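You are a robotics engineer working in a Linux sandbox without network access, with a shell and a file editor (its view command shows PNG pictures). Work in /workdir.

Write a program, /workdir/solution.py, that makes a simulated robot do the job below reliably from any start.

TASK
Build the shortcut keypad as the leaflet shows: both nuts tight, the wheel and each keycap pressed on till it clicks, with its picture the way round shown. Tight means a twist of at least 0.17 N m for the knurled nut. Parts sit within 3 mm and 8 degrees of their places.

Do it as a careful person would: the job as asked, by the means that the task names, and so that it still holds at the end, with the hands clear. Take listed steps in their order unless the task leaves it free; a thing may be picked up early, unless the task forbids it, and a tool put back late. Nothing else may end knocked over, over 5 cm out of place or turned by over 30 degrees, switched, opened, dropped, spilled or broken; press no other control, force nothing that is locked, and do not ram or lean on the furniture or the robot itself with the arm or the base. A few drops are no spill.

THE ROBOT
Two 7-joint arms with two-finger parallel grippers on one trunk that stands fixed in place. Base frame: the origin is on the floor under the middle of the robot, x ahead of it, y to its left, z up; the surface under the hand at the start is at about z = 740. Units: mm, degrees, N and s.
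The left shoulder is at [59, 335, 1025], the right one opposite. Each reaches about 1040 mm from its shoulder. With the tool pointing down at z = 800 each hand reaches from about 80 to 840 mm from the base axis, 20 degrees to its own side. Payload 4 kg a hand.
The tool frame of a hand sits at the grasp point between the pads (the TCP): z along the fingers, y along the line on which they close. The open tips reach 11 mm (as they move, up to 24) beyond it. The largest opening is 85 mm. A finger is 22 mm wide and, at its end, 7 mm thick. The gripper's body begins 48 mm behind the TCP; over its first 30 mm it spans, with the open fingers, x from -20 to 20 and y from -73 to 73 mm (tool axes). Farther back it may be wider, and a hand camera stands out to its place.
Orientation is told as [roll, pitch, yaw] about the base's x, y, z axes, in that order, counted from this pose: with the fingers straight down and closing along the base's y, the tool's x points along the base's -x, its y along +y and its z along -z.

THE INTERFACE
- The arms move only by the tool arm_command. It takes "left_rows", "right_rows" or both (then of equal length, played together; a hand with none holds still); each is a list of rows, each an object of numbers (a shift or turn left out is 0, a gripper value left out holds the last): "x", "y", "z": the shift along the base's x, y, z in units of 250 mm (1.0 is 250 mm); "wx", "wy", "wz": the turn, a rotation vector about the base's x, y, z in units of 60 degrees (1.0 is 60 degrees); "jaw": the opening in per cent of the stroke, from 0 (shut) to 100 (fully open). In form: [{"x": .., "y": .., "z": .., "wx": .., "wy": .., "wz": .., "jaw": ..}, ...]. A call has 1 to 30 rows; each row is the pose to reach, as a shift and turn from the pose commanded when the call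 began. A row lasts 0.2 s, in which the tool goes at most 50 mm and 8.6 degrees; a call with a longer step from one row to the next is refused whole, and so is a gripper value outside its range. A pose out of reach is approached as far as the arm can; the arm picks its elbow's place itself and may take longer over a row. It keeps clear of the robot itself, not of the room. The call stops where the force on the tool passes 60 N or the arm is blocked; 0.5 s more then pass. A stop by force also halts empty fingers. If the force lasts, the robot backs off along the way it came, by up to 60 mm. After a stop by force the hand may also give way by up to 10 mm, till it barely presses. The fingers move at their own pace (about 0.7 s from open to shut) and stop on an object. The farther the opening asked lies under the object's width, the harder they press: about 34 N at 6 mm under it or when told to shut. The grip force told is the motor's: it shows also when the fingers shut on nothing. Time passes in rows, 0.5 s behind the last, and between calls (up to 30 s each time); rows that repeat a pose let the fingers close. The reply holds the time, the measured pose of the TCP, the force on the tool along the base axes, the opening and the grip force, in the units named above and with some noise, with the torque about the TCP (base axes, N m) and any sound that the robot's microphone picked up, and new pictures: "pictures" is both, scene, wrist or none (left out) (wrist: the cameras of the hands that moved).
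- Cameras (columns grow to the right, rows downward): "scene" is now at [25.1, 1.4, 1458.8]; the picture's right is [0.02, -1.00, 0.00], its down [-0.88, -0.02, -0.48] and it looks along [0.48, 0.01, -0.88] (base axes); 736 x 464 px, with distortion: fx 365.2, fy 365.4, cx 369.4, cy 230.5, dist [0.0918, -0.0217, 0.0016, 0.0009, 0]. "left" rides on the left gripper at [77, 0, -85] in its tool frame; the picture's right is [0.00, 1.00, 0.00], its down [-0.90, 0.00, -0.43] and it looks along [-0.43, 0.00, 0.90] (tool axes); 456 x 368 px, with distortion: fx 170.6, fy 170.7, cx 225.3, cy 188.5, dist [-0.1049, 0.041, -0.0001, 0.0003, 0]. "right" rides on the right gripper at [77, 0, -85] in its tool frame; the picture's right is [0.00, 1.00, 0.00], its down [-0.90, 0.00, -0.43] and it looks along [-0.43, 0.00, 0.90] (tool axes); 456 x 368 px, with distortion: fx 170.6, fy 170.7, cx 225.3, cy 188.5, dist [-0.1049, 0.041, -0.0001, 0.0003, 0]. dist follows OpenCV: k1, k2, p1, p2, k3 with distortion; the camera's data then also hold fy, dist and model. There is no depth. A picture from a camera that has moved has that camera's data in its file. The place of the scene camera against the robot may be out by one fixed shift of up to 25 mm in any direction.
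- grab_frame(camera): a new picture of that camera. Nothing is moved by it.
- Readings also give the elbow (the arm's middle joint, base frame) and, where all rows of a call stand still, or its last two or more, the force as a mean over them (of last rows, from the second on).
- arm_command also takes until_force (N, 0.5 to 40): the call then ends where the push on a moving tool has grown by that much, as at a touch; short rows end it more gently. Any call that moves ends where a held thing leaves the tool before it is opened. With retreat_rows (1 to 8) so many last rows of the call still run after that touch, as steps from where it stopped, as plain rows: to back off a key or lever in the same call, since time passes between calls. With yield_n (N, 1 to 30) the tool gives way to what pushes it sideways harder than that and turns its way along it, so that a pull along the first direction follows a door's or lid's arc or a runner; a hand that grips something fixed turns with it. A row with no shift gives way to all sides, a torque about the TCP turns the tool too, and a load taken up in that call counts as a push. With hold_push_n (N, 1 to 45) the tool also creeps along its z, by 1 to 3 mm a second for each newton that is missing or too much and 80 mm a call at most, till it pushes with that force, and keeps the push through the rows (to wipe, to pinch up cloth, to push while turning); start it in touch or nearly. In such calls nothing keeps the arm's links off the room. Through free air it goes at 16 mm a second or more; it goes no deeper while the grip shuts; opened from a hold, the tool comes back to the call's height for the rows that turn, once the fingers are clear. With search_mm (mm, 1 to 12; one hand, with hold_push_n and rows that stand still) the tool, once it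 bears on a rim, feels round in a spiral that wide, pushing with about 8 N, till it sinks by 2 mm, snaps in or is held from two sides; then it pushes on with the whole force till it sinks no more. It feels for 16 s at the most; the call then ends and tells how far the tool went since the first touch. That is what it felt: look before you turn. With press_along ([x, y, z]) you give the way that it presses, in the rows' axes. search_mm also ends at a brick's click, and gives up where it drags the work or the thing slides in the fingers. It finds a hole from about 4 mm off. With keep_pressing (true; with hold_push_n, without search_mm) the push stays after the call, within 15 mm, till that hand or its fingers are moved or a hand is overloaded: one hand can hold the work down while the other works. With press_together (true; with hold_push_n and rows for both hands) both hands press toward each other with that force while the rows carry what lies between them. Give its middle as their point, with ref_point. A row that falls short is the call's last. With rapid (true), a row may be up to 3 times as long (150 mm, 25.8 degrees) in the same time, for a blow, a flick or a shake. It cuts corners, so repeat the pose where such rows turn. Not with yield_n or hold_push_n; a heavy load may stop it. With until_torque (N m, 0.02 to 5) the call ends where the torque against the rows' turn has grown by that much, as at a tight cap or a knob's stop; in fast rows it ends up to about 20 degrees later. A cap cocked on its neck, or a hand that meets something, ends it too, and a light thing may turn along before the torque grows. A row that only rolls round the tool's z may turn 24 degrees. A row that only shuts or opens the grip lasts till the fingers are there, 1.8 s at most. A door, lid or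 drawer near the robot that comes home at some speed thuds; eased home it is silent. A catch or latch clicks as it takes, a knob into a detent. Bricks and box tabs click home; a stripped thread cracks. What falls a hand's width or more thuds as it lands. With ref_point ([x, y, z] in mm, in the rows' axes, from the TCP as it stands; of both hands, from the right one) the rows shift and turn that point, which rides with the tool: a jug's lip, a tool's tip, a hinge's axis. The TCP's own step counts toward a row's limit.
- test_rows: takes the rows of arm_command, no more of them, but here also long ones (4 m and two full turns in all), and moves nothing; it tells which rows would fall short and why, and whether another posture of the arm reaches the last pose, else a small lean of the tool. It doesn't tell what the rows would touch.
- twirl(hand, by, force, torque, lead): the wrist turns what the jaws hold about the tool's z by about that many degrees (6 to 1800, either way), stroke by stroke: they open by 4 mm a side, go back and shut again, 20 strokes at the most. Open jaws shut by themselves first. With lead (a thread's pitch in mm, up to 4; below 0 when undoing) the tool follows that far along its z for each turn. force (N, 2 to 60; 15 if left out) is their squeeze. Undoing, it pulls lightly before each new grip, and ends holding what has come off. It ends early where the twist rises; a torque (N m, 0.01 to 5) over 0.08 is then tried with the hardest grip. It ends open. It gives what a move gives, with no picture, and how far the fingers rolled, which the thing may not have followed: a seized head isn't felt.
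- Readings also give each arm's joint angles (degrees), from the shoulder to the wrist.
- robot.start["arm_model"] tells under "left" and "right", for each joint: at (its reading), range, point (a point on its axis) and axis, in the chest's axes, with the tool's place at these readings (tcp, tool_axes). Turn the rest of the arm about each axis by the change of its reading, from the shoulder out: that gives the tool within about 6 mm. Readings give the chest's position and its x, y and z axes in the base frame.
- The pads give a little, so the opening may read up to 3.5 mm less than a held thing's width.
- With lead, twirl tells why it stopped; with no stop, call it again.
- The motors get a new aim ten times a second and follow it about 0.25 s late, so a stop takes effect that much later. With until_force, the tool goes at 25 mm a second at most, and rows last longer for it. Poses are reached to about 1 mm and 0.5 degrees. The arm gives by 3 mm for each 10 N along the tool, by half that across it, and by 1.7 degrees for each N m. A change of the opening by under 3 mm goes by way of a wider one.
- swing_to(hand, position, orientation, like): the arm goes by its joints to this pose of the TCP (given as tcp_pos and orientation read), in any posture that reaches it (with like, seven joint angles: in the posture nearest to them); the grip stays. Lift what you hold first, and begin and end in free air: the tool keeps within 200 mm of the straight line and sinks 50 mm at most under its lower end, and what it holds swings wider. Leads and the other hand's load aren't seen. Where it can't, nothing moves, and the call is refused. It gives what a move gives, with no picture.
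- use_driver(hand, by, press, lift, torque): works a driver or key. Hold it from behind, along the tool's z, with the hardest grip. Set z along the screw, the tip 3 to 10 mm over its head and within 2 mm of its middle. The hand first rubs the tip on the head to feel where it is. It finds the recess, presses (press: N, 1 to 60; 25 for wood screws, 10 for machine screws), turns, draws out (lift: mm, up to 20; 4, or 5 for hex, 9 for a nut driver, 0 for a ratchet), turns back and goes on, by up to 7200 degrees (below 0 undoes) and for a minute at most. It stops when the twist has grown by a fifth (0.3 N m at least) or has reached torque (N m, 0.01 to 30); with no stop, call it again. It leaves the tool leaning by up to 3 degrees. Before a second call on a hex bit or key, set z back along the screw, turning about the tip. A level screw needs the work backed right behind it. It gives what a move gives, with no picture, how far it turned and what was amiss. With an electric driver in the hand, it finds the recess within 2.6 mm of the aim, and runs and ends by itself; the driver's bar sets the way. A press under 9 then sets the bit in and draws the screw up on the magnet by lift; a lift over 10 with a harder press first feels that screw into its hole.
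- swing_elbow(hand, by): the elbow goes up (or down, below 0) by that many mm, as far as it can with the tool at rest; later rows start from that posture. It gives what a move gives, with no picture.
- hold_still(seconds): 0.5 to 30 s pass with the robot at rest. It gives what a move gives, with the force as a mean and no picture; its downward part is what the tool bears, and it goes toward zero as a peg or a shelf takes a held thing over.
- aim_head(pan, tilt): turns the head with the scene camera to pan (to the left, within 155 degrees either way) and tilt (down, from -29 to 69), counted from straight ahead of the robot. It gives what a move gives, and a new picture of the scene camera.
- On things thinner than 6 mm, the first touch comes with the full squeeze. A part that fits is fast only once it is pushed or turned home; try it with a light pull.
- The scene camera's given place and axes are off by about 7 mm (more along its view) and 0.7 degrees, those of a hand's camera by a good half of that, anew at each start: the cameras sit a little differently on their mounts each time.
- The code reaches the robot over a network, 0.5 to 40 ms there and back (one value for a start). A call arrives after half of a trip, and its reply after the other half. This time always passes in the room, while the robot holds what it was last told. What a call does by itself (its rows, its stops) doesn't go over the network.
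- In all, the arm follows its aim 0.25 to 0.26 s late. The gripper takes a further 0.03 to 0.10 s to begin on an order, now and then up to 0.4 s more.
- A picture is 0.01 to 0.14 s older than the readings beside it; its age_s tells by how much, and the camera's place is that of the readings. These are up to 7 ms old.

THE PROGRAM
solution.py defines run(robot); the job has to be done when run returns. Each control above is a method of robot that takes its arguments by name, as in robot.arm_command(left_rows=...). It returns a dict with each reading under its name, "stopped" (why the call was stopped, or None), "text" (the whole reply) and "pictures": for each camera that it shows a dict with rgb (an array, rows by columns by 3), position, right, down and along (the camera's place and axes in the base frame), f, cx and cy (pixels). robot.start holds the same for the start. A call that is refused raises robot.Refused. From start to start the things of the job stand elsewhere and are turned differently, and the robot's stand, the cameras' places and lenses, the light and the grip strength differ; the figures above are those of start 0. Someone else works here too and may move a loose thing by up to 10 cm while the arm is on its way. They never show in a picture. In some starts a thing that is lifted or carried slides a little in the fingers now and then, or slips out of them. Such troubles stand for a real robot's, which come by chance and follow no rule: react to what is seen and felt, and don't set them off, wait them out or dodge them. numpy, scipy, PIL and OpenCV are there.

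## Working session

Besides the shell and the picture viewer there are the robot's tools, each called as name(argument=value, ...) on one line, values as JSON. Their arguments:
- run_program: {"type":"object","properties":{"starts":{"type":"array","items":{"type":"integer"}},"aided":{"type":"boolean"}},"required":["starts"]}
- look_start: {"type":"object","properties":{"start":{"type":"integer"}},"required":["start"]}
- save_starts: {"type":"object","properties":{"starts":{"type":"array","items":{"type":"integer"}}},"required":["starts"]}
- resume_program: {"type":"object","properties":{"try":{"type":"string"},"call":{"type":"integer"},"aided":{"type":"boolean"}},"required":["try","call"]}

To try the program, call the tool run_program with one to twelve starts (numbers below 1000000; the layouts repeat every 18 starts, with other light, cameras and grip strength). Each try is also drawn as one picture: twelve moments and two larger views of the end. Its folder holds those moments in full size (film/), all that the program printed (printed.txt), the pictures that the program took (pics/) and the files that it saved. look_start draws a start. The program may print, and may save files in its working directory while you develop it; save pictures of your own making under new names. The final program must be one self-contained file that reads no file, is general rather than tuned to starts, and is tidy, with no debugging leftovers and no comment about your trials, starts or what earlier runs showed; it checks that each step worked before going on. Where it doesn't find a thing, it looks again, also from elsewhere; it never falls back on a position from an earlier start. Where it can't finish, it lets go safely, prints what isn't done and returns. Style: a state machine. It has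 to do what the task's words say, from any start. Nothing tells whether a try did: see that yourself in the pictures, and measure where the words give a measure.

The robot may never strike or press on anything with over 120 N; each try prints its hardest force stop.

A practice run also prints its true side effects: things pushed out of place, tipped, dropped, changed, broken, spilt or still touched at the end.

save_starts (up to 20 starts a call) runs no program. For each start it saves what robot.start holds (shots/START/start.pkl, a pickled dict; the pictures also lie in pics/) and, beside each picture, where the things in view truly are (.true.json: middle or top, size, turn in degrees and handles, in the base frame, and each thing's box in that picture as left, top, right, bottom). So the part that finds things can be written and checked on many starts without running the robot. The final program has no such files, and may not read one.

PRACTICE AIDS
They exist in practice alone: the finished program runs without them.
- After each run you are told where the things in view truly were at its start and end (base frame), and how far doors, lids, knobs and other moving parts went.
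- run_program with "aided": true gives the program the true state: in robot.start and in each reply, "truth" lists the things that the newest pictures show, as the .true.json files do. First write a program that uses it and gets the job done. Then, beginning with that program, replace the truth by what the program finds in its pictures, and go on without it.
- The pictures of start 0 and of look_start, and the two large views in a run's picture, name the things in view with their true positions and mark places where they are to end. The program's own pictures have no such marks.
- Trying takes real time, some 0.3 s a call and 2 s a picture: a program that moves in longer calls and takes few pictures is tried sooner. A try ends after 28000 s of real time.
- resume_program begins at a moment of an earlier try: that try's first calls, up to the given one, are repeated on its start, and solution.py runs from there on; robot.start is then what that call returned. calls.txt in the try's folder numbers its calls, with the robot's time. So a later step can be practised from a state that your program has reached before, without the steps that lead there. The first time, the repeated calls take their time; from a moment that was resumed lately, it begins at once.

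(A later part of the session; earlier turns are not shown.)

run_program(starts=[124,125,126,127,128,129,130,131,132,133,134,135])

```text
start 124: the program ran to its end; ended at 1071 s after 642 calls; force stops 0; side effects: none; picture: runs/049_start124/film.png
truly, at the start (base frame, mm): keypad case middle [446.0, 49.0, 761.0], turned -91.0 degrees; flat battery middle [364.0, -10.0, 746.0], turned 52.0 degrees; switch board middle [396.0, 277.0, 751.0], turned -112.0 degrees; key plate middle [567.0, 323.0, 744.0], turned -75.0 degrees; knurled nut middle [262.0, 153.0, 748.0], turned -132.0 degrees; knurled nut middle [255.0, 207.0, 748.0], turned -27.0 degrees; red keycap middle [348.0, -98.0, 746.0], turned -47.0 degrees; green keycap middle [395.0, -78.0, 746.0], turned -176.0 degrees; yellow keycap middle [422.0, -277.0, 746.0], turned -8.0 degrees; blue keycap middle [327.0, -236.0, 746.0], turned -2.0 degrees; white keycap middle [321.0, 55.0, 746.0], turned 26.0 degrees; black keycap middle [509.0, 33.0, 746.0], turned 14.0 degrees; orange keycap middle [560.0, -137.0, 746.0], turned 87.0 degrees; purple keycap middle [271.0, 49.0, 746.0], turned -135.0 degrees; keypad wheel middle [509.0, -152.0, 748.0], turned 164.0 degrees; keypad leaflet middle [742.0, 113.0, 873.0], turned -90.0 degrees
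truly, at the end (base frame, mm): keypad case middle [452.0, 49.0, 761.0], turned -92.0 degrees; switch board middle [452.0, 49.0, 770.0], turned -92.0 degrees; key plate middle [452.0, 49.0, 765.0], turned -92.0 degrees; knurled nut middle [449.0, -34.0, 777.0], turned 174.0 degrees; knurled nut middle [454.0, 132.0, 777.0], turned -138.0 degrees; red keycap middle [470.0, 98.0, 779.0], turned -92.0 degrees; green keycap middle [470.0, 75.0, 779.0], turned -91.0 degrees; yellow keycap middle [469.0, 52.0, 779.0], turned -92.0 degrees; blue keycap middle [468.0, 29.0, 779.0], turned -92.0 degrees; white keycap middle [436.0, 99.0, 779.0], turned -91.0 degrees; black keycap middle [436.0, 76.0, 779.0], turned -92.0 degrees; orange keycap middle [435.0, 53.0, 779.0], turned -91.0 degrees; purple keycap middle [434.0, 30.0, 779.0], turned -92.0 degrees; keypad wheel middle [450.0, 0.0, 779.0], turned 133.0 degrees; putty eraser middle [398.0, -510.0, 749.0], turned -98.0 degrees; pastels middle [498.0, -500.0, 750.0], turned -84.0 degrees
setback: the fingers did not close on the yellow keycap
the keypad is built

start 125: the program ran to its end; ended at 1690 s after 918 calls; force stops 0; side effects: none; picture: runs/049_start125/film.png
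truly, at the start (base frame, mm): keypad case middle [490.0, -117.0, 761.0], turned -4.0 degrees; flat battery middle [437.0, 103.0, 746.0], turned 38.0 degrees; switch board middle [467.0, 262.0, 751.0], turned -75.0 degrees; key plate middle [657.0, 281.0, 744.0], turned -74.0 degrees; knurled nut middle [377.0, 192.0, 748.0], turned 150.0 degrees; knurled nut middle [652.0, 126.0, 748.0], turned 27.0 degrees; red keycap middle [574.0, -303.0, 746.0], turned -163.0 degrees; green keycap middle [417.0, -190.0, 746.0], turned -176.0 degrees; yellow keycap middle [526.0, 60.0, 746.0], turned 122.0 degrees; blue keycap middle [558.0, -198.0, 746.0], turned 53.0 degrees; white keycap middle [682.0, -275.0, 746.0], turned 35.0 degrees; black keycap middle [707.0, -63.0, 746.0], turned -135.0 degrees; orange keycap middle [480.0, -227.0, 746.0], turned -75.0 degrees; purple keycap middle [422.0, -298.0, 746.0], turned 166.0 degrees; keypad wheel middle [579.0, 86.0, 748.0], turned -29.0 degrees; putty eraser middle [498.0, -560.0, 749.0], turned -98.0 degrees
truly, at the end (base frame, mm): keypad case middle [491.0, -118.0, 761.0], turned -5.0 degrees; switch board middle [491.0, -119.0, 770.0], turned 175.0 degrees; key plate middle [491.0, -119.0, 765.0], turned 175.0 degrees; knurled nut middle [574.0, -126.0, 777.0], turned 155.0 degrees; knurled nut middle [408.0, -111.0, 777.0], turned -89.0 degrees; red keycap middle [539.0, -140.0, 779.0], turned 175.0 degrees; green keycap middle [516.0, -138.0, 779.0], turned 174.0 degrees; yellow keycap middle [493.0, -136.0, 779.0], turned 175.0 degrees; blue keycap middle [471.0, -134.0, 779.0], turned 175.0 degrees; white keycap middle [542.0, -106.0, 779.0], turned 175.0 degrees; black keycap middle [520.0, -104.0, 779.0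], turned 175.0 degrees; orange keycap middle [497.0, -102.0, 779.0], turned 175.0 degrees; purple keycap middle [474.0, -100.0, 779.0], turned 175.0 degrees; keypad wheel middle [442.0, -114.0, 779.0], turned 116.0 degrees; putty eraser middle [498.0, -560.0, 749.0], turned -98.0 degrees; pastels middle [598.0, -550.0, 750.0], turned -84.0 degrees
setback: the part slipped out of the fingers
setback: the fingers met something on their way to the plate
setback: the plate does not go in
setback: the part slipped out of the fingers
setback: the fingers did not close on the black keycap
setback: the part slipped out of the fingers
the keypad is built

start 126: the program ran to its end; ended at 1107 s after 641 calls; force stops 0; side effects: none; picture: runs/049_start126/film.png
truly, at the start (base frame, mm): keypad case middle [500.0, -83.0, 761.0], turned -4.0 degrees; flat battery middle [496.0, 166.0, 746.0], turned 110.0 degrees; switch board middle [566.0, 137.0, 751.0], turned -89.0 degrees; key plate middle [669.0, 203.0, 744.0], turned 92.0 degrees; knurled nut middle [474.0, 60.0, 748.0], turned -157.0 degrees; knurled nut middle [508.0, -169.0, 748.0], turned -50.0 degrees; red keycap middle [606.0, -236.0, 746.0], turned 51.0 degrees; green keycap middle [359.0, -98.0, 746.0], turned -152.0 degrees; yellow keycap middle [351.0, -209.0, 746.0], turned -79.0 degrees; blue keycap middle [651.0, 5.0, 746.0], turned -149.0 degrees; white keycap middle [423.0, 63.0, 746.0], turned 81.0 degrees; black keycap middle [543.0, -9.0, 746.0], turned -55.0 degrees; orange keycap middle [432.0, -239.0, 746.0], turned 169.0 degrees; purple keycap middle [396.0, -298.0, 746.0], turned -163.0 degrees; keypad wheel middle [369.0, 81.0, 748.0], turned 106.0 degrees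; pastels middle [598.0, -600.0, 750.0], turned -84.0 degrees
truly, at the end (base frame, mm): keypad case middle [500.0, -82.0, 761.0], turned -4.0 degrees; switch board middle [501.0, -82.0, 770.0], turned 176.0 degrees; key plate middle [501.0, -82.0, 765.0], turned 176.0 degrees; knurled nut middle [583.0, -88.0, 777.0], turned -38.0 degrees; knurled nut middle [417.0, -77.0, 777.0], turned -161.0 degrees; red keycap middle [550.0, -102.0, 779.0], turned 177.0 degrees; green keycap middle [527.0, -101.0, 779.0], turned 177.0 degrees; yellow keycap middle [504.0, -100.0, 779.0], turned 177.0 degrees; blue keycap middle [481.0, -98.0, 779.0], turned 176.0 degrees; white keycap middle [552.0, -69.0, 779.0], turned 177.0 degrees; black keycap middle [529.0, -67.0, 779.0], turned 176.0 degrees; orange keycap middle [506.0, -66.0, 779.0], turned 176.0 degrees; purple keycap middle [483.0, -64.0, 779.0], turned 176.0 degrees; keypad wheel middle [452.0, -79.0, 779.0], turned -108.0 degrees; putty eraser middle [498.0, -610.0, 749.0], turned -98.0 degrees; pastels middle [598.0, -600.0, 750.0], turned -84.0 degrees
setback: the fingers did not close on the plate
the keypad is built

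start 127: the program ran to its end; ended at 1033 s after 615 calls; force stops 0; side effects: none; picture: runs/049_start127/film.png
truly, at the start (base frame, mm): keypad case middle [455.0, 17.0, 761.0], turned -170.0 degrees; flat battery middle [323.0, 148.0, 746.0], turned 70.0 degrees; switch board middle [394.0, 295.0, 751.0], turned 12.0 degrees; key plate middle [591.0, 214.0, 744.0], turned -98.0 degrees; knurled nut middle [320.0, -156.0, 748.0], turned -18.0 degrees; knurled nut middle [394.0, 171.0, 748.0], turned -19.0 degrees; red keycap middle [442.0, -95.0, 746.0], turned -136.0 degrees; green keycap middle [407.0, -311.0, 746.0], turned 44.0 degrees; yellow keycap middle [479.0, -152.0, 746.0], turned 127.0 degrees; blue keycap middle [438.0, -165.0, 746.0], turned 36.0 degrees; white keycap middle [360.0, -457.0, 746.0], turned -173.0 degrees; black keycap middle [631.0, -425.0, 746.0], turned -111.0 degrees; orange keycap middle [526.0, -128.0, 746.0], turned 45.0 degrees; purple keycap middle [649.0, -129.0, 746.0], turned 51.0 degrees; keypad wheel middle [630.0, -86.0, 748.0], turned 103.0 degrees; keypad leaflet middle [786.0, 86.0, 873.0], turned -93.0 degrees
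truly, at the end (base frame, mm): keypad case middle [458.0, 18.0, 761.0], turned -169.0 degrees; switch board middle [458.0, 17.0, 770.0], turned 11.0 degrees; key plate middle [458.0, 18.0, 765.0], turned 11.0 degrees; knurled nut middle [539.0, 33.0, 777.0], turned 3.0 degrees; knurled nut middle [376.0, 2.0, 777.0], turned -55.0 degrees; red keycap middle [406.0, 25.0, 779.0], turned 11.0 degrees; green keycap middle [428.0, 29.0, 779.0], turned 11.0 degrees; yellow keycap middle [451.0, 33.0, 779.0], turned 10.0 degrees; blue keycap middle [474.0, 38.0, 779.0], turned 10.0 degrees; white keycap middle [412.0, -9.0, 779.0], turned 11.0 degrees; black keycap middle [435.0, -4.0, 779.0], turned 11.0 degrees; orange keycap middle [457.0, 0.0, 779.0], turned 10.0 degrees; purple keycap middle [480.0, 4.0, 779.0], turned 10.0 degrees; keypad wheel middle [506.0, 26.0, 779.0], turned 114.0 degrees; putty eraser middle [448.0, -610.0, 749.0], turned -98.0 degrees; lid middle [700.0, 570.0, 908.0], turned -95.0 degrees
the keypad is built

start 128: the program ran to its end; ended at 1078 s after 642 calls; force stops 0; side effects: none; picture: runs/049_start128/film.png
truly, at the start (base frame, mm): keypad case middle [448.0, 80.0, 761.0], turned -90.0 degrees; flat battery middle [286.0, 194.0, 746.0], turned 107.0 degrees; switch board middle [371.0, 340.0, 751.0], turned -90.0 degrees; key plate middle [538.0, 294.0, 744.0], turned -88.0 degrees; knurled nut middle [354.0, 3.0, 748.0], turned -178.0 degrees; knurled nut middle [531.0, 24.0, 748.0], turned -143.0 degrees; red keycap middle [588.0, -76.0, 746.0], turned 123.0 degrees; green keycap middle [394.0, -54.0, 746.0], turned 5.0 degrees; yellow keycap middle [541.0, -96.0, 746.0], turned -155.0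 degrees; blue keycap middle [323.0, -210.0, 746.0], turned -162.0 degrees; white keycap middle [430.0, -113.0, 746.0], turned 143.0 degrees; black keycap middle [345.0, -82.0, 746.0], turned -56.0 degrees; orange keycap middle [355.0, -254.0, 746.0], turned -130.0 degrees; purple keycap middle [575.0, 17.0, 746.0], turned 51.0 degrees; keypad wheel middle [433.0, -53.0, 748.0], turned -177.0 degrees; keypad leaflet middle [717.0, 127.0, 873.0], turned -89.0 degrees
truly, at the end (base frame, mm): keypad case middle [451.0, 82.0, 761.0], turned -91.0 degrees; switch board middle [451.0, 82.0, 770.0], turned -91.0 degrees; key plate middle [452.0, 82.0, 765.0], turned -91.0 degrees; knurled nut middle [453.0, 165.0, 777.0], turned 130.0 degrees; knurled nut middle [450.0, -1.0, 777.0], turned 167.0 degrees; red keycap middle [469.0, 132.0, 779.0], turned -91.0 degrees; green keycap middle [469.0, 109.0, 779.0], turned -91.0 degrees; yellow keycap middle [468.0, 86.0, 779.0], turned -91.0 degrees; blue keycap middle [468.0, 63.0, 779.0], turned -91.0 degrees; white keycap middle [435.0, 133.0, 779.0], turned -91.0 degrees; black keycap middle [435.0, 110.0, 779.0], turned -91.0 degrees; orange keycap middle [434.0, 87.0, 779.0], turned -91.0 degrees; purple keycap middle [434.0, 64.0, 779.0], turned -91.0 degrees; keypad wheel middle [451.0, 33.0, 779.0], turned -177.0 degrees; putty eraser middle [398.0, -510.0, 749.0], turned -98.0 degrees; pastels middle [498.0, -500.0, 750.0], turned -84.0 degrees
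setback: the fingers met something on their way to the board
the keypad is built

start 129: the program ran to its end; ended at 1623 s after 829 calls; force stops 0; side effects: none; picture: runs/049_start129/film.png
truly, at the start (base frame, mm): keypad case middle [265.0, -28.0, 761.0], turned 96.0 degrees; flat battery middle [436.0, 108.0, 746.0], turned -67.0 degrees; switch board middle [355.0, 277.0, 751.0], turned 137.0 degrees; key plate middle [556.0, 277.0, 744.0], turned -84.0 degrees; knurled nut middle [494.0, 132.0, 748.0], turned 60.0 degrees; knurled nut middle [443.0, -57.0, 748.0], turned 17.0 degrees; red keycap middle [353.0, -17.0, 746.0], turned -15.0 degrees; green keycap middle [278.0, -254.0, 746.0], turned -172.0 degrees; yellow keycap middle [362.0, -156.0, 746.0], turned -75.0 degrees; blue keycap middle [398.0, 12.0, 746.0], turned -127.0 degrees; white keycap middle [544.0, -93.0, 746.0], turned -91.0 degrees; black keycap middle [414.0, -305.0, 746.0], turned -24.0 degrees; orange keycap middle [485.0, -97.0, 746.0], turned -119.0 degrees; purple keycap middle [577.0, 91.0, 746.0], turned 63.0 degrees; keypad wheel middle [507.0, -34.0, 748.0], turned -13.0 degrees; lid middle [650.0, 620.0, 908.0], turned -95.0 degrees
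truly, at the end (base frame, mm): keypad case middle [265.0, -30.0, 761.0], turned 97.0 degrees; switch board middle [265.0, -30.0, 770.0], turned 97.0 degrees; key plate middle [265.0, -30.0, 765.0], turned 97.0 degrees; knurled nut middle [275.0, -112.0, 777.0], turned 107.0 degrees; knurled nut middle [256.0, 53.0, 777.0], turned 62.0 degrees; red keycap middle [309.0, -1.0, 749.0], turned -114.0 degrees; green keycap middle [278.0, -254.0, 746.0], turned -172.0 degrees; yellow keycap middle [362.0, -156.0, 746.0], turned -75.0 degrees; blue keycap middle [398.0, 12.0, 746.0], turned -127.0 degrees; white keycap middle [544.0, -93.0, 746.0], turned -91.0 degrees; black keycap middle [414.0, -305.0, 746.0], turned -24.0 degrees; orange keycap middle [485.0, -97.0, 746.0], turned -119.0 degrees; purple keycap middle [577.0, 91.0, 746.0], turned 63.0 degrees; keypad wheel middle [507.0, -34.0, 748.0], turned -13.0 degrees; putty eraser middle [398.0, -560.0, 749.0], turned -98.0 degrees; pastels middle [498.0, -550.0, 750.0], turned -84.0 degrees
setback: the part slipped out of the fingers
setback: the fingers did not close on the red keycap
setback: the part slipped out of the fingers
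setback: the fingers did not close on the red keycap
setback: the fingers met something on their way to the red keycap
setback: the fingers met something on their way to the red keycap
setback: the fingers met something on their way to the red keycap
setback: the red keycap is not found
setback: the fingers met something on their way to the red keycap
setback: the fingers met something on their way to the red keycap
setback: the fingers met something on their way to the red keycap
setback: the fingers met something on their way to the red keycap
setback: the red keycap is not found
not done: red keycap, green keycap, white keycap, black keycap, yellow keycap, orange keycap, blue keycap, purple keycap, wheel

start 130: the program ran to its end; ended at 1129 s after 659 calls; force stops 0; side effects: none; picture: runs/049_start130/film.png
truly, at the start (base frame, mm): keypad case middle [508.0, -63.0, 761.0], turned 153.0 degrees; flat battery middle [338.0, -31.0, 746.0], turned 50.0 degrees; switch board middle [289.0, 129.0, 751.0], turned 89.0 degrees; key plate middle [459.0, 164.0, 744.0], turned -84.0 degrees; knurled nut middle [263.0, 283.0, 748.0], turned 54.0 degrees; knurled nut middle [359.0, 167.0, 748.0], turned 55.0 degrees; red keycap middle [506.0, -273.0, 746.0], turned 99.0 degrees; green keycap middle [444.0, -220.0, 746.0], turned -142.0 degrees; yellow keycap middle [381.0, 58.0, 746.0], turned 81.0 degrees; blue keycap middle [318.0, -265.0, 746.0], turned 115.0 degrees; white keycap middle [581.0, -240.0, 746.0], turned 82.0 degrees; black keycap middle [510.0, -370.0, 746.0], turned 120.0 degrees; orange keycap middle [558.0, 36.0, 746.0], turned -139.0 degrees; purple keycap middle [543.0, -411.0, 746.0], turned -51.0 degrees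; keypad wheel middle [366.0, -135.0, 748.0], turned 85.0 degrees; pastels middle [498.0, -600.0, 750.0], turned -84.0 degrees
truly, at the end (base frame, mm): keypad case middle [509.0, -66.0, 761.0], turned 152.0 degrees; switch board middle [509.0, -67.0, 770.0], turned 152.0 degrees; key plate middle [509.0, -67.0, 765.0], turned 152.0 degrees; knurled nut middle [582.0, -105.0, 777.0], turned -144.0 degrees; knurled nut middle [435.0, -27.0, 777.0], turned 153.0 degrees; red keycap middle [545.0, -105.0, 779.0], turned 152.0 degrees; green keycap middle [525.0, -94.0, 779.0], turned 152.0 degrees; yellow keycap middle [504.0, -84.0, 779.0], turned 152.0 degrees; blue keycap middle [484.0, -73.0, 779.0], turned 152.0 degrees; white keycap middle [561.0, -75.0, 779.0], turned 152.0 degrees; black keycap middle [541.0, -64.0, 779.0], turned 151.0 degrees; orange keycap middle [520.0, -54.0, 779.0], turned 152.0 degrees; purple keycap middle [500.0, -43.0, 779.0], turned 152.0 degrees; keypad wheel middle [466.0, -44.0, 779.0], turned 86.0 degrees; lid middle [650.0, 570.0, 908.0], turned -95.0 degrees; putty eraser middle [398.0, -610.0, 749.0], turned -98.0 degrees
the keypad is built

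start 131: the program ran to its end; ended at 1181 s after 689 calls; force stops 0; side effects: none; picture: runs/049_start131/film.png
truly, at the start (base frame, mm): keypad case middle [534.0, -7.0, 761.0], turned 95.0 degrees; flat battery middle [371.0, 92.0, 746.0], turned -134.0 degrees; switch board middle [429.0, 254.0, 751.0], turned -166.0 degrees; key plate middle [627.0, 251.0, 744.0], turned 68.0 degrees; knurled nut middle [340.0, 163.0, 748.0], turned 120.0 degrees; knurled nut middle [523.0, 142.0, 748.0], turned 131.0 degrees; red keycap middle [550.0, -221.0, 746.0], turned -173.0 degrees; green keycap middle [663.0, -402.0, 746.0], turned 79.0 degrees; yellow keycap middle [687.0, -54.0, 746.0], turned -125.0 degrees; blue keycap middle [518.0, -266.0, 746.0], turned -8.0 degrees; white keycap middle [447.0, 6.0, 746.0], turned 153.0 degrees; black keycap middle [591.0, -211.0, 746.0], turned 106.0 degrees; orange keycap middle [634.0, -13.0, 746.0], turned -69.0 degrees; purple keycap middle [467.0, -81.0, 746.0], turned -121.0 degrees; keypad wheel middle [541.0, -164.0, 748.0], turned 86.0 degrees
truly, at the end (base frame, mm): keypad case middle [537.0, -9.0, 761.0], turned 94.0 degrees; switch board middle [537.0, -9.0, 770.0], turned -86.0 degrees; key plate middle [537.0, -10.0, 765.0], turned -87.0 degrees; knurled nut middle [532.0, 74.0, 777.0], turned -55.0 degrees; knurled nut middle [542.0, -92.0, 777.0], turned -63.0 degrees; red keycap middle [551.0, 42.0, 779.0], turned -86.0 degrees; green keycap middle [553.0, 19.0, 779.0], turned -87.0 degrees; yellow keycap middle [554.0, -4.0, 779.0], turned -87.0 degrees; blue keycap middle [555.0, -27.0, 779.0], turned -87.0 degrees; white keycap middle [517.0, 39.0, 779.0], turned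 -87.0 degrees; black keycap middle [519.0, 16.0, 779.0], turned -87.0 degrees; orange keycap middle [520.0, -6.0, 779.0], turned -86.0 degrees; purple keycap middle [521.0, -29.0, 779.0], turned -86.0 degrees; keypad wheel middle [540.0, -58.0, 779.0], turned 59.0 degrees; putty eraser middle [498.0, -610.0, 749.0], turned -98.0 degrees; pastels middle [598.0, -600.0, 750.0], turned -84.0 degrees
setback: the part slipped out of the fingers
setback: the part slipped out of the fingers
setback: the part slipped out of the fingers
the keypad is built

start 132: the program ran to its end; ended at 1122 s after 656 calls; force stops 0; side effects: none; picture: runs/049_start132/film.png
truly, at the start (base frame, mm): keypad case middle [632.0, -215.0, 761.0], turned -108.0 degrees; flat battery middle [510.0, 116.0, 746.0], turned 137.0 degrees; switch board middle [438.0, 311.0, 751.0], turned 93.0 degrees; key plate middle [547.0, 276.0, 744.0], turned -87.0 degrees; knurled nut middle [390.0, 56.0, 748.0], turned 148.0 degrees; knurled nut middle [288.0, 105.0, 748.0], turned 179.0 degrees; red keycap middle [442.0, 0.0, 746.0], turned -31.0 degrees; green keycap middle [335.0, -97.0, 746.0], turned -19.0 degrees; yellow keycap middle [512.0, 55.0, 746.0], turned 170.0 degrees; blue keycap middle [512.0, -120.0, 746.0], turned -112.0 degrees; white keycap middle [283.0, 29.0, 746.0], turned 116.0 degrees; black keycap middle [334.0, 31.0, 746.0], turned -173.0 degrees; orange keycap middle [495.0, -193.0, 746.0], turned -111.0 degrees; purple keycap middle [423.0, -183.0, 746.0], turned -2.0 degrees; keypad wheel middle [571.0, 116.0, 748.0], turned -167.0 degrees; pastels middle [548.0, -450.0, 750.0], turned -84.0 degrees
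truly, at the end (base frame, mm): keypad case middle [503.0, -51.0, 761.0], turned -150.0 degrees; switch board middle [504.0, -50.0, 770.0], turned 30.0 degrees; key plate middle [504.0, -50.0, 765.0], turned 30.0 degrees; knurled nut middle [432.0, -92.0, 777.0], turned 128.0 degrees; knurled nut middle [575.0, -9.0, 777.0], turned 158.0 degrees; red keycap middle [452.0, -60.0, 779.0], turned 30.0 degrees; green keycap middle [472.0, -49.0, 779.0], turned 30.0 degrees; yellow keycap middle [492.0, -37.0, 779.0], turned 30.0 degrees; blue keycap middle [512.0, -26.0, 779.0], turned 30.0 degrees; white keycap middle [469.0, -90.0, 779.0], turned 30.0 degrees; black keycap middle [489.0, -78.0, 779.0], turned 30.0 degrees; orange keycap middle [509.0, -67.0, 779.0], turned 29.0 degrees; purple keycap middle [529.0, -55.0, 779.0], turned 30.0 degrees; keypad wheel middle [546.0, -26.0, 779.0], turned 163.0 degrees; putty eraser middle [448.0, -460.0, 749.0], turned -98.0 degrees; pastels middle [548.0, -450.0, 750.0], turned -84.0 degrees
the keypad is built

start 133: the program ran to its end; ended at 1088 s after 646 calls; force stops 0; side effects: none; picture: runs/049_start133/film.png
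truly, at the start (base frame, mm): keypad case middle [582.0, 70.0, 761.0], turned -162.0 degrees; flat battery middle [411.0, 235.0, 746.0], turned -30.0 degrees; switch board middle [511.0, 258.0, 751.0], turned -79.0 degrees; key plate middle [628.0, 315.0, 744.0], turned -91.0 degrees; knurled nut middle [613.0, 178.0, 748.0], turned -135.0 degrees; knurled nut middle [369.0, 109.0, 748.0], turned 65.0 degrees; red keycap middle [677.0, -47.0, 746.0], turned 116.0 degrees; green keycap middle [494.0, -80.0, 746.0], turned -94.0 degrees; yellow keycap middle [370.0, 174.0, 746.0], turned -116.0 degrees; blue keycap middle [432.0, 82.0, 746.0], turned 4.0 degrees; white keycap middle [634.0, -349.0, 746.0], turned -44.0 degrees; black keycap middle [400.0, -96.0, 746.0], turned 149.0 degrees; orange keycap middle [550.0, -367.0, 746.0], turned 9.0 degrees; purple keycap middle [628.0, -268.0, 746.0], turned 157.0 degrees; keypad wheel middle [418.0, 19.0, 748.0], turned 33.0 degrees; putty eraser middle [498.0, -510.0, 749.0], turned -98.0 degrees
truly, at the end (base frame, mm): keypad case middle [584.0, 70.0, 761.0], turned -162.0 degrees; key plate middle [584.0, 70.0, 765.0], turned -162.0 degrees; knurled nut middle [505.0, 45.0, 777.0], turned 132.0 degrees; knurled nut middle [663.0, 96.0, 777.0], turned -147.0 degrees; red keycap middle [637.0, 69.0, 779.0], turned -163.0 degrees; green keycap middle [615.0, 62.0, 779.0], turned -163.0 degrees; yellow keycap middle [593.0, 55.0, 779.0], turned -162.0 degrees; blue keycap middle [571.0, 48.0, 779.0], turned -162.0 degrees; white keycap middle [627.0, 101.0, 779.0], turned -162.0 degrees; black keycap middle [605.0, 94.0, 779.0], turned -162.0 degrees; orange keycap middle [583.0, 87.0, 779.0], turned -162.0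 degrees; purple keycap middle [561.0, 80.0, 779.0], turned -162.0 degrees; keypad wheel middle [538.0, 55.0, 779.0], turned 22.0 degrees; putty eraser middle [498.0, -510.0, 749.0], turned -98.0 degrees; pastels middle [598.0, -500.0, 750.0], turned -84.0 degrees; lid middle [750.0, 670.0, 908.0], turned -95.0 degrees
setback: the fingers did not close on the plate
the keypad is built

start 134: the program ran to its end; ended at 1517 s after 860 calls; force stops 0; side effects: none; picture: runs/049_start134/film.png
truly, at the start (base frame, mm): keypad case middle [429.0, 71.0, 761.0], turned 6.0 degrees; flat battery middle [411.0, 230.0, 746.0], turned -6.0 degrees; switch board middle [507.0, 340.0, 751.0], turned 88.0 degrees; key plate middle [604.0, 214.0, 744.0], turned 92.0 degrees; knurled nut middle [351.0, 410.0, 748.0], turned -113.0 degrees; knurled nut middle [384.0, -79.0, 748.0], turned -139.0 degrees; red keycap middle [579.0, -63.0, 746.0], turned -36.0 degrees; green keycap middle [413.0, -1.0, 746.0], turned -154.0 degrees; yellow keycap middle [584.0, -204.0, 746.0], turned -135.0 degrees; blue keycap middle [544.0, 146.0, 746.0], turned -168.0 degrees; white keycap middle [474.0, 150.0, 746.0], turned -136.0 degrees; black keycap middle [485.0, -94.0, 746.0], turned 0.0 degrees; orange keycap middle [522.0, -187.0, 746.0], turned 17.0 degrees; purple keycap middle [636.0, -124.0, 746.0], turned -76.0 degrees; keypad wheel middle [360.0, -195.0, 748.0], turned -71.0 degrees; keypad leaflet middle [786.0, -14.0, 873.0], turned -85.0 degrees
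truly, at the end (base frame, mm): keypad case middle [431.0, 69.0, 761.0], turned 5.0 degrees; switch board middle [431.0, 69.0, 770.0], turned 5.0 degrees; key plate middle [431.0, 69.0, 765.0], turned 5.0 degrees; knurled nut middle [348.0, 62.0, 777.0], turned 142.0 degrees; knurled nut middle [514.0, 77.0, 777.0], turned 176.0 degrees; red keycap middle [380.0, 82.0, 779.0], turned 5.0 degrees; green keycap middle [403.0, 84.0, 779.0], turned 5.0 degrees; yellow keycap middle [426.0, 86.0, 779.0], turned 5.0 degrees; blue keycap middle [448.0, 88.0, 779.0], turned 5.0 degrees; white keycap middle [383.0, 48.0, 779.0], turned 5.0 degrees; black keycap middle [406.0, 50.0, 779.0], turned 5.0 degrees; orange keycap middle [428.0, 52.0, 779.0], turned 5.0 degrees; purple keycap middle [451.0, 54.0, 779.0], turned 5.0 degrees; keypad wheel middle [480.0, 74.0, 779.0], turned -100.0 degrees; putty eraser middle [448.0, -510.0, 749.0], turned -98.0 degrees; pastels middle [548.0, -500.0, 750.0], turned -84.0 degrees
setback: the fingers did not close on the green keycap
setback: the part slipped out of the fingers
setback: the part slipped out of the fingers
setback: the fingers met something on their way to the wheel
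setback: the fingers met something on their way to the wheel
setback: the fingers met something on their way to the wheel
setback: the fingers met something on their way to the wheel
setback: the fingers met something on their way to the wheel
setback: the part slipped out of the fingers
the keypad is built

start 135: the program ran to its end; ended at 1157 s after 671 calls; force stops 0; side effects: none; picture: runs/049_start135/film.png
truly, at the start (base frame, mm): keypad case middle [486.0, 80.0, 761.0], turned 46.0 degrees; flat battery middle [271.0, 112.0, 746.0], turned 85.0 degrees; switch board middle [412.0, 285.0, 751.0], turned -99.0 degrees; key plate middle [562.0, 312.0, 744.0], turned -89.0 degrees; knurled nut middle [708.0, 309.0, 748.0], turned 5.0 degrees; knurled nut middle [326.0, 292.0, 748.0], turned -117.0 degrees; red keycap middle [429.0, -79.0, 746.0], turned 70.0 degrees; green keycap middle [497.0, -44.0, 746.0], turned 60.0 degrees; yellow keycap middle [359.0, -140.0, 746.0], turned -159.0 degrees; blue keycap middle [383.0, -84.0, 746.0], turned -108.0 degrees; white keycap middle [641.0, -210.0, 746.0], turned 126.0 degrees; black keycap middle [303.0, -97.0, 746.0], turned -83.0 degrees; orange keycap middle [350.0, -270.0, 746.0], turned 11.0 degrees; purple keycap middle [505.0, -117.0, 746.0], turned -180.0 degrees; keypad wheel middle [451.0, -249.0, 748.0], turned 29.0 degrees; keypad leaflet middle [735.0, 42.0, 873.0], turned -82.0 degrees
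truly, at the end (base frame, mm): keypad case middle [488.0, 80.0, 761.0], turned 46.0 degrees; switch board middle [488.0, 80.0, 770.0], turned -134.0 degrees; key plate middle [488.0, 80.0, 765.0], turned -134.0 degrees; knurled nut middle [430.0, 21.0, 777.0], turned 91.0 degrees; knurled nut middle [546.0, 139.0, 777.0], turned 178.0 degrees; red keycap middle [535.0, 104.0, 779.0], turned -134.0 degrees; green keycap middle [519.0, 87.0, 779.0], turned -134.0 degrees; yellow keycap middle [503.0, 71.0, 779.0], turned -135.0 degrees; blue keycap middle [487.0, 54.0, 779.0], turned -134.0 degrees; white keycap middle [511.0, 127.0, 779.0], turned -134.0 degrees; black keycap middle [495.0, 111.0, 779.0], turned -134.0 degrees; orange keycap middle [479.0, 94.0, 779.0], turned -134.0 degrees; purple keycap middle [463.0, 78.0, 779.0], turned -134.0 degrees; keypad wheel middle [454.0, 45.0, 779.0], turned -45.0 degrees; putty eraser middle [398.0, -510.0, 749.0], turned -98.0 degrees; pastels middle [498.0, -500.0, 750.0], turned -84.0 degrees
setback: the part slipped out of the fingers
setback: the part slipped out of the fingers
the keypad is built
```

```bash
cd /workdir/dev; cat lg.sh sb.sh st.sh; ./st.sh 049_start129 5 | cut -c1-200 | head -120
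```

```text
#!/bin/bash
# lg.sh run from to : call lines in a range
awk -v a=$2 -v b=$3 '{n=0; for(i=1;i<=4;i++) if(substr($i,1,1)=="#") n=substr($i,2)+0; if(n==0) n=m; m=n; if(n>=a && n<=b) print}' /workdir/runs/$1/log.txt | sed 's/^ *//; s/, /,/g; s/until_//; s/hold_push_n/hp/; s/keypad(.*//; s/as was asked.*lies on/STOP/; s/[a-z]* hand): the torque.*aske/TORQUE/; s/  */ /g' | cut -c1-${4:-170}
#!/bin/bash
# sb.sh run pattern before after [max]
grep -m${5:-9} -B$3 -A$4 "SETBACK.*$2" /workdir/runs/$1/log.txt | sed 's/, /,/g; s/keypad(.*//; s/M\[[^]]*\]//; s/^ *//; s/as was asked.*lies on/STOP/; s/o*w [0-9]* ([a-z]* hand): the held.*too/LEFT/; s/until_//; s/hold_push_n/hp/; s/  */ /g' | cut -c1-150
#!/bin/bash
# st.sh run done : states of one step, compact
grep -E "^[A-Z]" /workdir/runs/$1/log.txt | awk -v d="done=$2" '$1=="SETBACK"{s=$0; next} $2==d{if(s) print s; print} {s=""}' | grep -vE "^(SURVEY|CHOOSE|RECOVER)" | sed -E 's/keypad\(.*//; s/done=[0-9]+ //; s/[a-z]+ keycap //; s/turn=//; s/ t[0-9]+ / /' | awk '{printf "%s| ", $0} END{print ""}' | sed -E 's/right/r/g; s/left/l/g; s/part([(N])/\1/g; s/SEARCH #[0-9]+ ([a-z]+ )?[lr] [-0-9\/]+ None \| /./g'
CHECK #357 nut l 30 (256.6 52.2 28.8 y66.3) | SEARCH #362 l 30 (353.1 -16.6 0.0 y-14.0) | AIM #365 l 0 (353.1 -16.8 0.0 y-15.5) | SETBACK the fingers did not close on the red keycap| GRASP #370 l 0 (3
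```

```bash
cd /workdir/dev; ./st.sh 049_start129 5; echo; ./lg.sh 049_start129 358 430 150
```

```text
CHECK #357 nut l 30 (256.6 52.2 28.8 y66.3) | SEARCH #362 l 30 (353.1 -16.6 0.0 y-14.0) | AIM #365 l 0 (353.1 -16.8 0.0 y-15.5) | SETBACK the fingers did not close on the red keycap| GRASP #370 l 0 (353.1 -16.8 0.0 y-15.5) | SEARCH #377 l 0 (368.3 -92.1 0.0 y-6.9) | AIM #380 l 0 (368.5 -92.3 0.0 y-5.4) | GRASP #384 l 0 (368.5 -92.3 0.0 y-5.4) | SETBACK the part slipped out of the fingers| CARRY #386 l 0 (368.5 -92.3 0.0 y-5.4) | SEARCH #394 l 0 (309.1 -1.9 0.0 y155.6) | AIM #397 l 0/-30 (309.0 -1.6 0.0 y155.6) | SETBACK the fingers did not close on the red keycap| GRASP #402 l 0/-30 (309.0 -1.6 0.0 y155.6) | SEARCH #410 l 0/-30 (308.0 -1.4 0.0 y-113.0) | AIM #411 r 0/-30 (308.0 -1.4 0.0 y-113.0) | CALIBRATE #423 r 0/-30 (308.0 -1.4 0.0 y-113.0) | SEARCH #429 r 0/-30 (309.1 -1.0 0.0 y-113.0) | AIM #432 r 0/-30 (308.7 -0.9 0.0 y-114.5) | SETBACK the fingers met something on their way to the red keycap| GRASP #434 r 0/-30 (308.7 -0.9 0.0 y-114.5) | SEARCH #442 l 0/-30 (308.4 -1.0 0.0 y-116.4) | AIM #446 r 0/-30 (308.7 -0.9 0.0 y-113.4) | SETBACK the fingers met something on their way to the red keycap| GRASP #448 r 0/-30 (308.7 -0.9 0.0 y-113.4) | SEARCH #456 l 0/-30 (308.4 -0.8 0.0 y-116.3) | AIM #460 r 0/-30 (308.5 -0.7 0.0 y-114.8) | SETBACK the fingers met something on their way to the red keycap| GRASP #462 r 0/-30 (308.5 -0.7 0.0 y-114.8) | .SEARCH #474 r 0/-30 (487.1 -534.0 0.0 y7.0) | AIM #477 r 0 None | .............................................SETBACK the is not found| .SEARCH #625 l 0 (308.7 -1.1 0.0 y-114.8) | AIM #629 r 0/-30 (308.5 -1.0 0.0 y-111.8) | SETBACK the fingers met something on their way to the red keycap| GRASP #631 r 0/-30 (308.5 -1.0 0.0 y-111.8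) | SEARCH #639 l 0/-30 (308.3 -0.5 0.0 y62.7) | AIM #642 l 0/-30 (308.5 -1.0 0.0 y65.7) | SETBACK the fingers met something on their way to the red keycap| GRASP #644 l 0/-30 (308.5 -1.0 0.0 y65.7) | SEARCH #652 r 0/-30 (308.3 -1.7 0.0 y64.2) | AIM #655 r 0/-30 (308.3 -1.2 0.0 y65.7) | SETBACK the fingers met something on their way to the red keycap| GRASP #657 r 0/-30 (308.3 -1.2 0.0 y65.7) | SEARCH #665 r 0/-30 (308.4 -1.6 0.0 y65.8) | AIM #668 r 0/-30 (308.8 -1.1 0.0 y65.8) | SETBACK the fingers met something on their way to the red keycap| GRASP #670 r 0/-30 (308.8 -1.1 0.0 y65.8) | ....SEARCH #690 r 0/-30 (487.3 -534.0 0.0 y5.5) | AIM #693 r 0 None | ..........................SEARCH #784 r 0 (487.6 -536.0 0.0 y7.0) | AIM #787 r 0 None | ...............SETBACK the is not found| .

#358 t655 l n20 -> 401.7 420.4 280.6 y80.0 w70.2 F[-0.2,-0.3,-0.4] M[-0.01,-0.02,-0.01] 
SURVEY done=5 #359 t656 nut left turn=30 part(256.6 52.2 28.8 y66.3) 
CHOOSE done=5 #359 t656 red keycap left turn=30 partNone 
#360 t661 l n11 jaw=70 -> 386.0 -1.0 93.0 y20.1 w70.2 F[-0.2,-0.1,0.4] M[0.01,-0.06,-0.03] 
#361 t663 l n1 -> 385.6 -1.5 93.5 y20.1 w70.2 F[0.7,0.2,0.3] M[-0.01,-0.01,-0.03] 
SEARCH done=5 #362 t663 red keycap left turn=30 part(353.1 -16.6 0.0 y-14.0) 
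#363 t664 l n3 jaw=27 -> 354.6 -15.8 92.3 y-14.1 w27.3 F[0.1,0.4,-0.1] M[-0.05,0.02,0.04] 
#364 t665 l n1 -> 354.6 -16.0 92.3 y-13.9 w27.3 F[0.7,-0.6,-0.4] M[0.0,-0.01,0.01] 
AIM done=5 #365 t665 red keycap left turn=0 part(353.1 -16.8 0.0 y-15.5) 
#366 t666 l n1 -> 353.3 -16.6 75.8 y-15.4 w27.3 F[-0.1,-1.5,0.1] M[0.01,-0.05,0.01] 
#367 t668 l n2 force=3 -> 354.3 -16.6 28.3 y-15.9 w27.3 F[0.9,-0.4,-0.2] M[-0.02,0.01,0.02] 
#368 t670 l n4 force=3 -> 353.4 -17.8 25.3 y-15.4 w27.3 F[0.5,-0.5,0.3] M[-0.01,0.01,0.0] 
#369 t671 l n1 jaw=0 -> 353.4 -17.8 25.3 y-15.4 w0.0 F[-0.2,0.2,-1.2] M[0.02,0.0,0.01] 
#370 t672 l n1 jaw=27 -> 353.4 -17.8 25.3 y-15.4 w26.8 F[-0.4,-0.6,-0.1] M[0.0,-0.02,-0.01] 
SETBACK the fingers did not close on the red keycap
GRASP done=5 #370 t672 red keycap left turn=0 part(353.1 -16.8 0.0 y-15.5) 
#371 t673 l n3 -> 353.4 -17.8 25.3 y-15.4 w26.8 F[-0.3,0.0,0.3] M[0.01,-0.01,0.01] 
RECOVER done=5 #371 t673 red keycap left turn=0 part(353.1 -16.8 0.0 y-15.5) 
#372 t674 l n3 -> 351.4 -18.2 92.8 y-15.4 w26.8 F[0.5,0.6,-0.5] M[0.01,0.01,-0.01] 
#373 t677 l n12 -> 397.9 419.7 281.0 y80.1 w26.8 F[0.5,0.0,0.0] M[-0.02,0.04,0.04] 
SURVEY done=5 #374 t678 red keycap left turn=0 part(353.1 -16.8 0.0 y-15.5) 
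CHOOSE done=5 #374 t678 red keycap left turn=0 partNone 
#375 t682 l n11 jaw=70 -> 388.8 -6.9 115.3 y19.9 w70.0 F[-0.1,-0.9,-1.1] M[0.02,-0.04,-0.03] 
#376 t683 l n1 -> 388.8 -6.4 115.4 y19.9 w70.0 F[0.3,-0.3,0.6] M[0.01,-0.02,-0.01] 
SEARCH done=5 #377 t683 red keycap left turn=0 part(368.3 -92.1 0.0 y-6.9) 
#378 t687 l n3 jaw=27 -> 371.1 -92.0 91.0 y-6.8 w27.5 F[0.1,-0.5,0.5] M[0.01,0.0,0.0] 
#379 t688 l n1 -> 371.0 -91.8 91.4 y-6.7 w27.5 F[-0.5,-0.5,0.4] M[0.01,0.03,0.01] 
AIM done=5 #380 t688 red keycap left turn=0 part(368.5 -92.3 0.0 y-5.4) 
#381 t691 l n1 -> 370.0 -91.4 76.0 y-5.7 w27.5 F[0.9,-0.6,-0.4] M[0.01,-0.03,-0.02] 
#382 t694 l n2 force=3 -> 370.0 -91.7 30.1 y-5.2 w27.5 F[0.7,0.1,0.2] M[0.02,0.0,-0.04] 
#383 t695 l n4 force=3 -> 368.1 -92.2 25.1 y-5.2 w27.5 F[0.0,-0.4,-0.5] M[0.01,-0.01,0.0] 
#384 t696 l n1 jaw=0 -> 368.1 -92.3 25.2 y-5.7 w17.9 F[0.8,0.2,0.3] M[-0.06,-0.01,0.03] 
GRASP done=5 #384 t696 red keycap left turn=0 part(368.5 -92.3 0.0 y-5.4) 
#385 t697 l n4 -> 367.5 -91.9 53.1 y-5.7 w17.9 F[0.8,0.1,-0.4] M[0.05,0.02,-0.01] 
#386 t700 l n25 -> 334.0 9.6 53.0 y30.1 w0.0 F[0.5,0.3,0.2] M[-0.02,0.02,-0.02] w 11 (left hand): the held thing left the too 
SETBACK the part slipped out of the fingers
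CARRY done=5 #386 t700 red keycap left turn=0 part(368.5 -92.3 0.0 y-5.4) 
#387 t701 l n3 -> 334.0 9.6 52.9 y30.0 w0.0 F[0.4,-0.3,-0.9] M[0.01,0.02,0.03] 
#388 t702 l n1 jaw=9 -> 334.0 9.6 52.9 y30.0 w10.0 F[0.3,-0.2,1.1] M[0.04,0.02,-0.01] 
RECOVER done=5 #388 t702 red keycap left turn=0 part(368.5 -92.3 0.0 y-5.4) 
#389 t703 l n2 -> 333.3 9.1 91.5 y30.0 w10.0 F[0.2,0.0,-0.6] M[-0.02,-0.04,-0.01] 
#390 t706 l n11 -> 400.3 420.2 278.5 y80.0 w10.0 F[-0.4,0.0,0.9] M[-0.01,0.0,0.01] 
SURVEY done=5 #391 t708 red keycap left turn=0 part(368.5 -92.3 0.0 y-5.4) 
CHOOSE done=5 #391 t708 red keycap left turn=0 partNone 
#392 t712 l n10 jaw=70 -> 371.8 25.1 116.5 y20.0 w70.4 F[-0.2,0.1,0.6] M[-0.01,0.03,0.02] 
#393 t713 l n1 -> 372.0 24.9 116.7 y20.0 w70.4 F[0.3,-0.8,-0.1] M[0.04,0.01,-0.01] 
SEARCH done=5 #394 t713 red keycap left turn=0 part(309.1 -1.9 0.0 y155.6) 
#395 t719 l n10 jaw=36 -> 246.0 28.1 93.1 y155.8 w36.6 F[0.4,0.4,-0.8] M[-0.03,-0.03,0.01] 
#396 t720 l n1 -> 246.2 28.4 93.3 y155.8 w36.6 F[-0.5,0.1,1.7] M[0.01,0.0,0.01] 
AIM done=5 #397 t720 red keycap left turn=0/-30 part(309.0 -1.6 0.0 y155.6) 
#398 t724 l n5 -> 343.7 -14.8 70.8 y155.5 w36.6 F[0.4,0.2,-1.0] M[0.04,0.02,-0.04] 
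#399 t727 l n2 force=3 -> 322.8 -7.2 29.9 y155.5 w36.6 F[0.4,0.0,0.3] M[-0.01,0.03,0.02] 
#400 t728 l n3 force=3 -> 321.7 -6.5 29.3 y155.5 w36.6 F[1.3,0.4,-0.4] M[0.0,0.0,0.01] STOP 
#401 t729 l n1 jaw=0 -> 320.9 -6.5 29.2 y155.5 w12.0 F[0.2,0.4,0.8] M[0.02,0.01,0.01] 
#402 t730 l n1 jaw=27 -> 320.9 -6.4 29.2 y155.5 w27.2 F[-0.2,0.4,0.8] M[-0.02,0.0,0.07] 
SETBACK the fingers did not close on the red keycap
GRASP done=5 #402 t730 red keycap left turn=0/-30 part(309.0 -1.6 0.0 y155.6) 
#403 t731 l n3 -> 320.9 -6.5 29.2 y155.5 w27.2 F[-0.7,0.8,0.4] M[-0.01,0.01,0.02] 
RECOVER done=5 #403 t731 red keycap left turn=0/-30 part(309.0 -1.6 0.0 y155.6) 
#404 t733 l n3 -> 320.7 -6.8 92.3 y155.5 w27.7 F[0.0,-0.9,0.4] M[0.03,0.0,-0.03] 
#405 t734 l n4 -> 321.1 -6.5 94.0 y155.6 w27.7 F[-0.8,-0.3,1.0] M[0.0,-0.06,0.01] 
#406 t739 l n17 -> 399.8 416.4 284.3 y80.0 w27.1 F[0.2,0.7,-0.1] M[-0.01,-0.02,0.01] 
SURVEY done=5 #407 t740 red keycap left turn=0/-30 part(309.0 -1.6 0.0 y155.6) 
CHOOSE done=5 #407 t740 red keycap left turn=0/-30 partNone 
#408 t745 l n11 jaw=70 -> 356.5 8.4 116.4 y20.1 w70.4 F[0.5,-0.3,0.4] M[0.01,0.02,0.0] 
#409 t746 l n1 -> 356.6 7.2 116.4 y20.1 w70.4 F[0.1,-0.7,0.0] M[0.03,-0.03,0.02] 
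SEARCH done=5 #410 t746 red keycap left turn=0/-30 part(308.0 -1.4 0.0 y-113.0) 
#411 t753 l n11 -> 401.3 418.4 282.5 y79.9 w70.4 F[0.1,-1.0,0.3] M[0.03,0.03,0.02] 
AIM done=5 #411 t753 red keycap right turn=0/-30 part(308.0 -1.4 0.0 y-113.0) 
#412 t757 r n13 jaw=85 -> 253.6 35.6 99.2 y41.6 w84.7 F[0.8,0.1,0.1] M[-0.04,0.03,0.01] 
#413 t758 r n1 -> 253.8 34.5 99.2 y41.5 w84.7 F[0.3,0.2,-0.1] M[-0.03,-0.03,0.03] 
#415 t762 r n7 jaw=85 -> 249.1 -94.2 147.5 y-43.3 w84.7 F[-0.2,0.0,1.4] M[0.03,0.01,0.0] 
#416 t762 r n1 -> 249.1 -93.9 147.0 y-43.1 w84.7 F[0.2,0.8,-0.8] M[0.0,-0.04,-0.01] 
#418 t765 r n5 jaw=85 -> 276.0 -96.3 150.9 y-128.3 w84.7 F[0.3,-0.4,-0.3] M[-0.01,0.02,-0.01] 
#419 t766 r n1 -> 275.9 -96.8 151.3 y-128.3 w84.7 F[0.2,-0.4,0.6] M[0.0,0.02,0.02] 
#421 t770 r n8 jaw=85 -> 249.0 29.6 94.1 y151.5 w84.7 F[0.7,-0.4,-0.1] M[-0.01,-0.01,-0.02] 
#422 t771 r n1 -> 249.2 29.6 94.5 y151.5 w84.7 F[-0.1,-0.6,0.5] M[-0.02,0.04,0.02] 
CALIBRATE done=5 #423 t771 red keycap right turn=0/-30 part(308.0 -1.4 0.0 y-113.0) 
#424 t778 r n20 -> 401.9 -419.1 280.9 y-79.9 w84.7 F[-0.5,0.6,0.0] M[-0.05,-0.02,0.0] 
SURVEY done=5 #425 t780 red keycap right turn=0/-30 part(308.0 -1.4 0.0 y-113.0) 
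SURVEY done=5 #426 t782 red keycap right turn=0/-30 part(308.0 -1.4 0.0 y-113.0) 
CHOOSE done=5 #426 t782 red keycap right turn=0/-30 partNone 
#427 t786 r n11 jaw=70 -> 359.5 -21.3 118.7 y-20.1 w70.4 F[0.8,-0.2,-0.2] M[0.02,-0.02,0.0] 
#428 t788 r n1 -> 359.4 -21.3 118.5 y-20.1 w70.4 F[-0.9,-0.5,0.7] M[-0.02,-0.02,-0.04] 
SEARCH done=5 #429 t788 red keycap right turn=0/-30 part(309.1 -1.0 0.0 y-113.0) 
#430 t793 r n7 jaw=36 -> 284.4 -66.3 96.6 y-112.7 w36.5 F[-0.2,-0.3,-0.2] M[-0.03,0.0,0.01] 
```

```bash
cd /workdir/dev; ./st.sh 049_start134 13; echo; ./st.sh 049_start125 2
```

```text
CHECK #635 r 0 (636.1 -123.9 0.0 y-75.5) | SEARCH #640 wheel r 0 (359.6 -195.0 0.0 y0.0) | AIM #643 wheel r 330 (360.3 -194.7 0.0 y0.0) | GRASP #648 wheel r 330 (360.3 -194.7 0.0 y0.0) | SETBACK the part slipped out of the fingers| CARRY #650 wheel r 330 (360.3 -194.7 0.0 y0.0) | .SEARCH #661 wheel r 330 (536.8 -473.2 0.0 y0.0) | AIM #664 wheel r 270 (536.9 -479.8 0.0 y0.0) | AIM #667 wheel r 270 (537.2 -479.5 0.0 y0.0) | SETBACK the fingers met something on their way to the wheel| GRASP #669 wheel r 270 (537.2 -479.5 0.0 y0.0) | SEARCH #676 wheel r 270 (537.2 -474.3 0.0 y-0.1) | AIM #679 wheel r 210 (535.8 -475.6 0.0 y-0.1) | SETBACK the fingers met something on their way to the wheel| GRASP #681 wheel r 210 (535.8 -475.6 0.0 y-0.1) | SEARCH #688 wheel r 210 (537.1 -478.1 0.0 y-60.4) | AIM #691 wheel r 30 (538.6 -478.4 0.0 y-60.4) | SETBACK the fingers met something on their way to the wheel| GRASP #693 wheel r 30 (538.6 -478.4 0.0 y-60.4) | SEARCH #700 wheel r 30 (537.1 -475.5 0.0 y59.6) | AIM #703 wheel r 90 (536.1 -473.9 0.0 y59.6) | SETBACK the fingers met something on their way to the wheel| GRASP #705 wheel r 90 (536.1 -473.9 0.0 y59.6) | SEARCH #712 wheel r 90 (569.9 -498.7 0.0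 y5.2) | AIM #715 wheel r 180 (569.9 -498.7 0.0 y5.2) | SETBACK the fingers met something on their way to the wheel| GRASP #717 wheel r 180 (569.9 -498.7 0.0 y5.2) | SEARCH #724 wheel r 180 (475.4 -505.3 0.0 y173.6) | AIM #727 wheel r 0/-30 None | SEARCH #730 wheel r 0/-30 (464.6 -516.1 0.0 y-10.0) | AIM #733 wheel r 180 None | .SEARCH #739 wheel r 180 (464.9 -504.3 0.0 y-7.0) | AIM #742 wheel r 0/-30 None | .....SEARCH #761 wheel l 0/-30 (461.2 -82.0 0.0 y-9.0) | AIM #764 wheel l 0/-30 (507.6 -82.9 0.0 y-13.5) | AIM #767 wheel l 0/-30 (476.7 -87.4 0.0 y-4.5) | AIM #770 wheel l 0/-30 (474.3 -87.2 0.0 y3.0) | GRASP #777 wheel l 0/-30 (474.3 -87.2 0.0 y3.0) | SET_ASIDE #783 wheel l 0/-30 (474.3 -87.2 0.0 y3.0) | SEARCH #790 wheel r 0/-30 (410.4 -66.8 0.0 y31.5) | AIM #793 wheel r 0/-30 (411.6 -68.7 0.0 y31.5) | SETBACK the part slipped out of the fingers| GRASP #799 wheel r 0/-30 (411.6 -68.7 0.0 y31.5) | SEARCH #813 wheel r 0/-30 (408.7 -66.9 0.0 y36.2) | AIM #816 wheel r 0/-30 (410.0 -68.0 0.0 y33.2) | GRASP #822 wheel r 0/-30 (410.0 -68.0 0.0 y33.2) | SET_ASIDE #828 wheel r 0/-30 (410.0 -68.0 0.0 y33.2) | SEARCH #835 wheel r 0/-30 (420.7 -5.7 0.0 y-60.0) | AIM #838 wheel r 0 (421.6 -4.5 0.0 y-60.0) | GRASP #842 wheel r 0 (421.6 -4.5 0.0 y-60.0) | CARRY #848 wheel r 0 (421.6 -4.5 0.0 y-60.0) | INSERT #851 wheel r 0 (421.6 -4.5 0.0 y-60.0) | PRESS #854 wheel r 0 (421.6 -4.5 0.0 y-60.0) | 

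CHECK #89 board l 180 (466.7 262.9 0.0 y-74.7) | AIM #94 plate l 180 (656.2 281.1 0.0 y-73.9) | SETBACK the fingers met something on their way to the plate| GRASP #97 plate l 180 (656.2 281.1 0.0 y-73.9) | AIM #104 plate l 180 (691.8 232.2 0.0 y-73.7) | GRASP #108 plate l 180 (691.8 232.2 0.0 y-73.7) | CARRY #114 plate l 180 (691.8 232.2 0.0 y-73.7) | INSERT #117 plate l 180 (691.8 232.2 0.0 y-73.7) | LAY_DOWN #119 plate l 180 (691.8 232.2 0.0 y-73.7) | RETRY #119 plate l 180 (691.8 232.2 0.0 y-73.7) | CARRY #125 plate l 180 (691.8 232.2 0.0 y-73.7) | INSERT #128 plate l 180 (691.8 232.2 0.0 y-73.7) | LAY_DOWN #130 plate l 180 (691.8 232.2 0.0 y-73.7) | SETBACK the plate does not go in| RETRY #130 plate l 180 (691.8 232.2 0.0 y-73.7) | AIM #143 plate l 180 (691.5 232.9 0.0 y-73.6) | GRASP #147 plate l 180 (691.5 232.9 0.0 y-73.6) | CARRY #153 plate l 180 (691.5 232.9 0.0 y-73.6) | INSERT #156 plate l 180 (691.5 232.9 0.0 y-73.6) | LAY_DOWN #158 plate l 180 (691.5 232.9 0.0 y-73.6) | 
```

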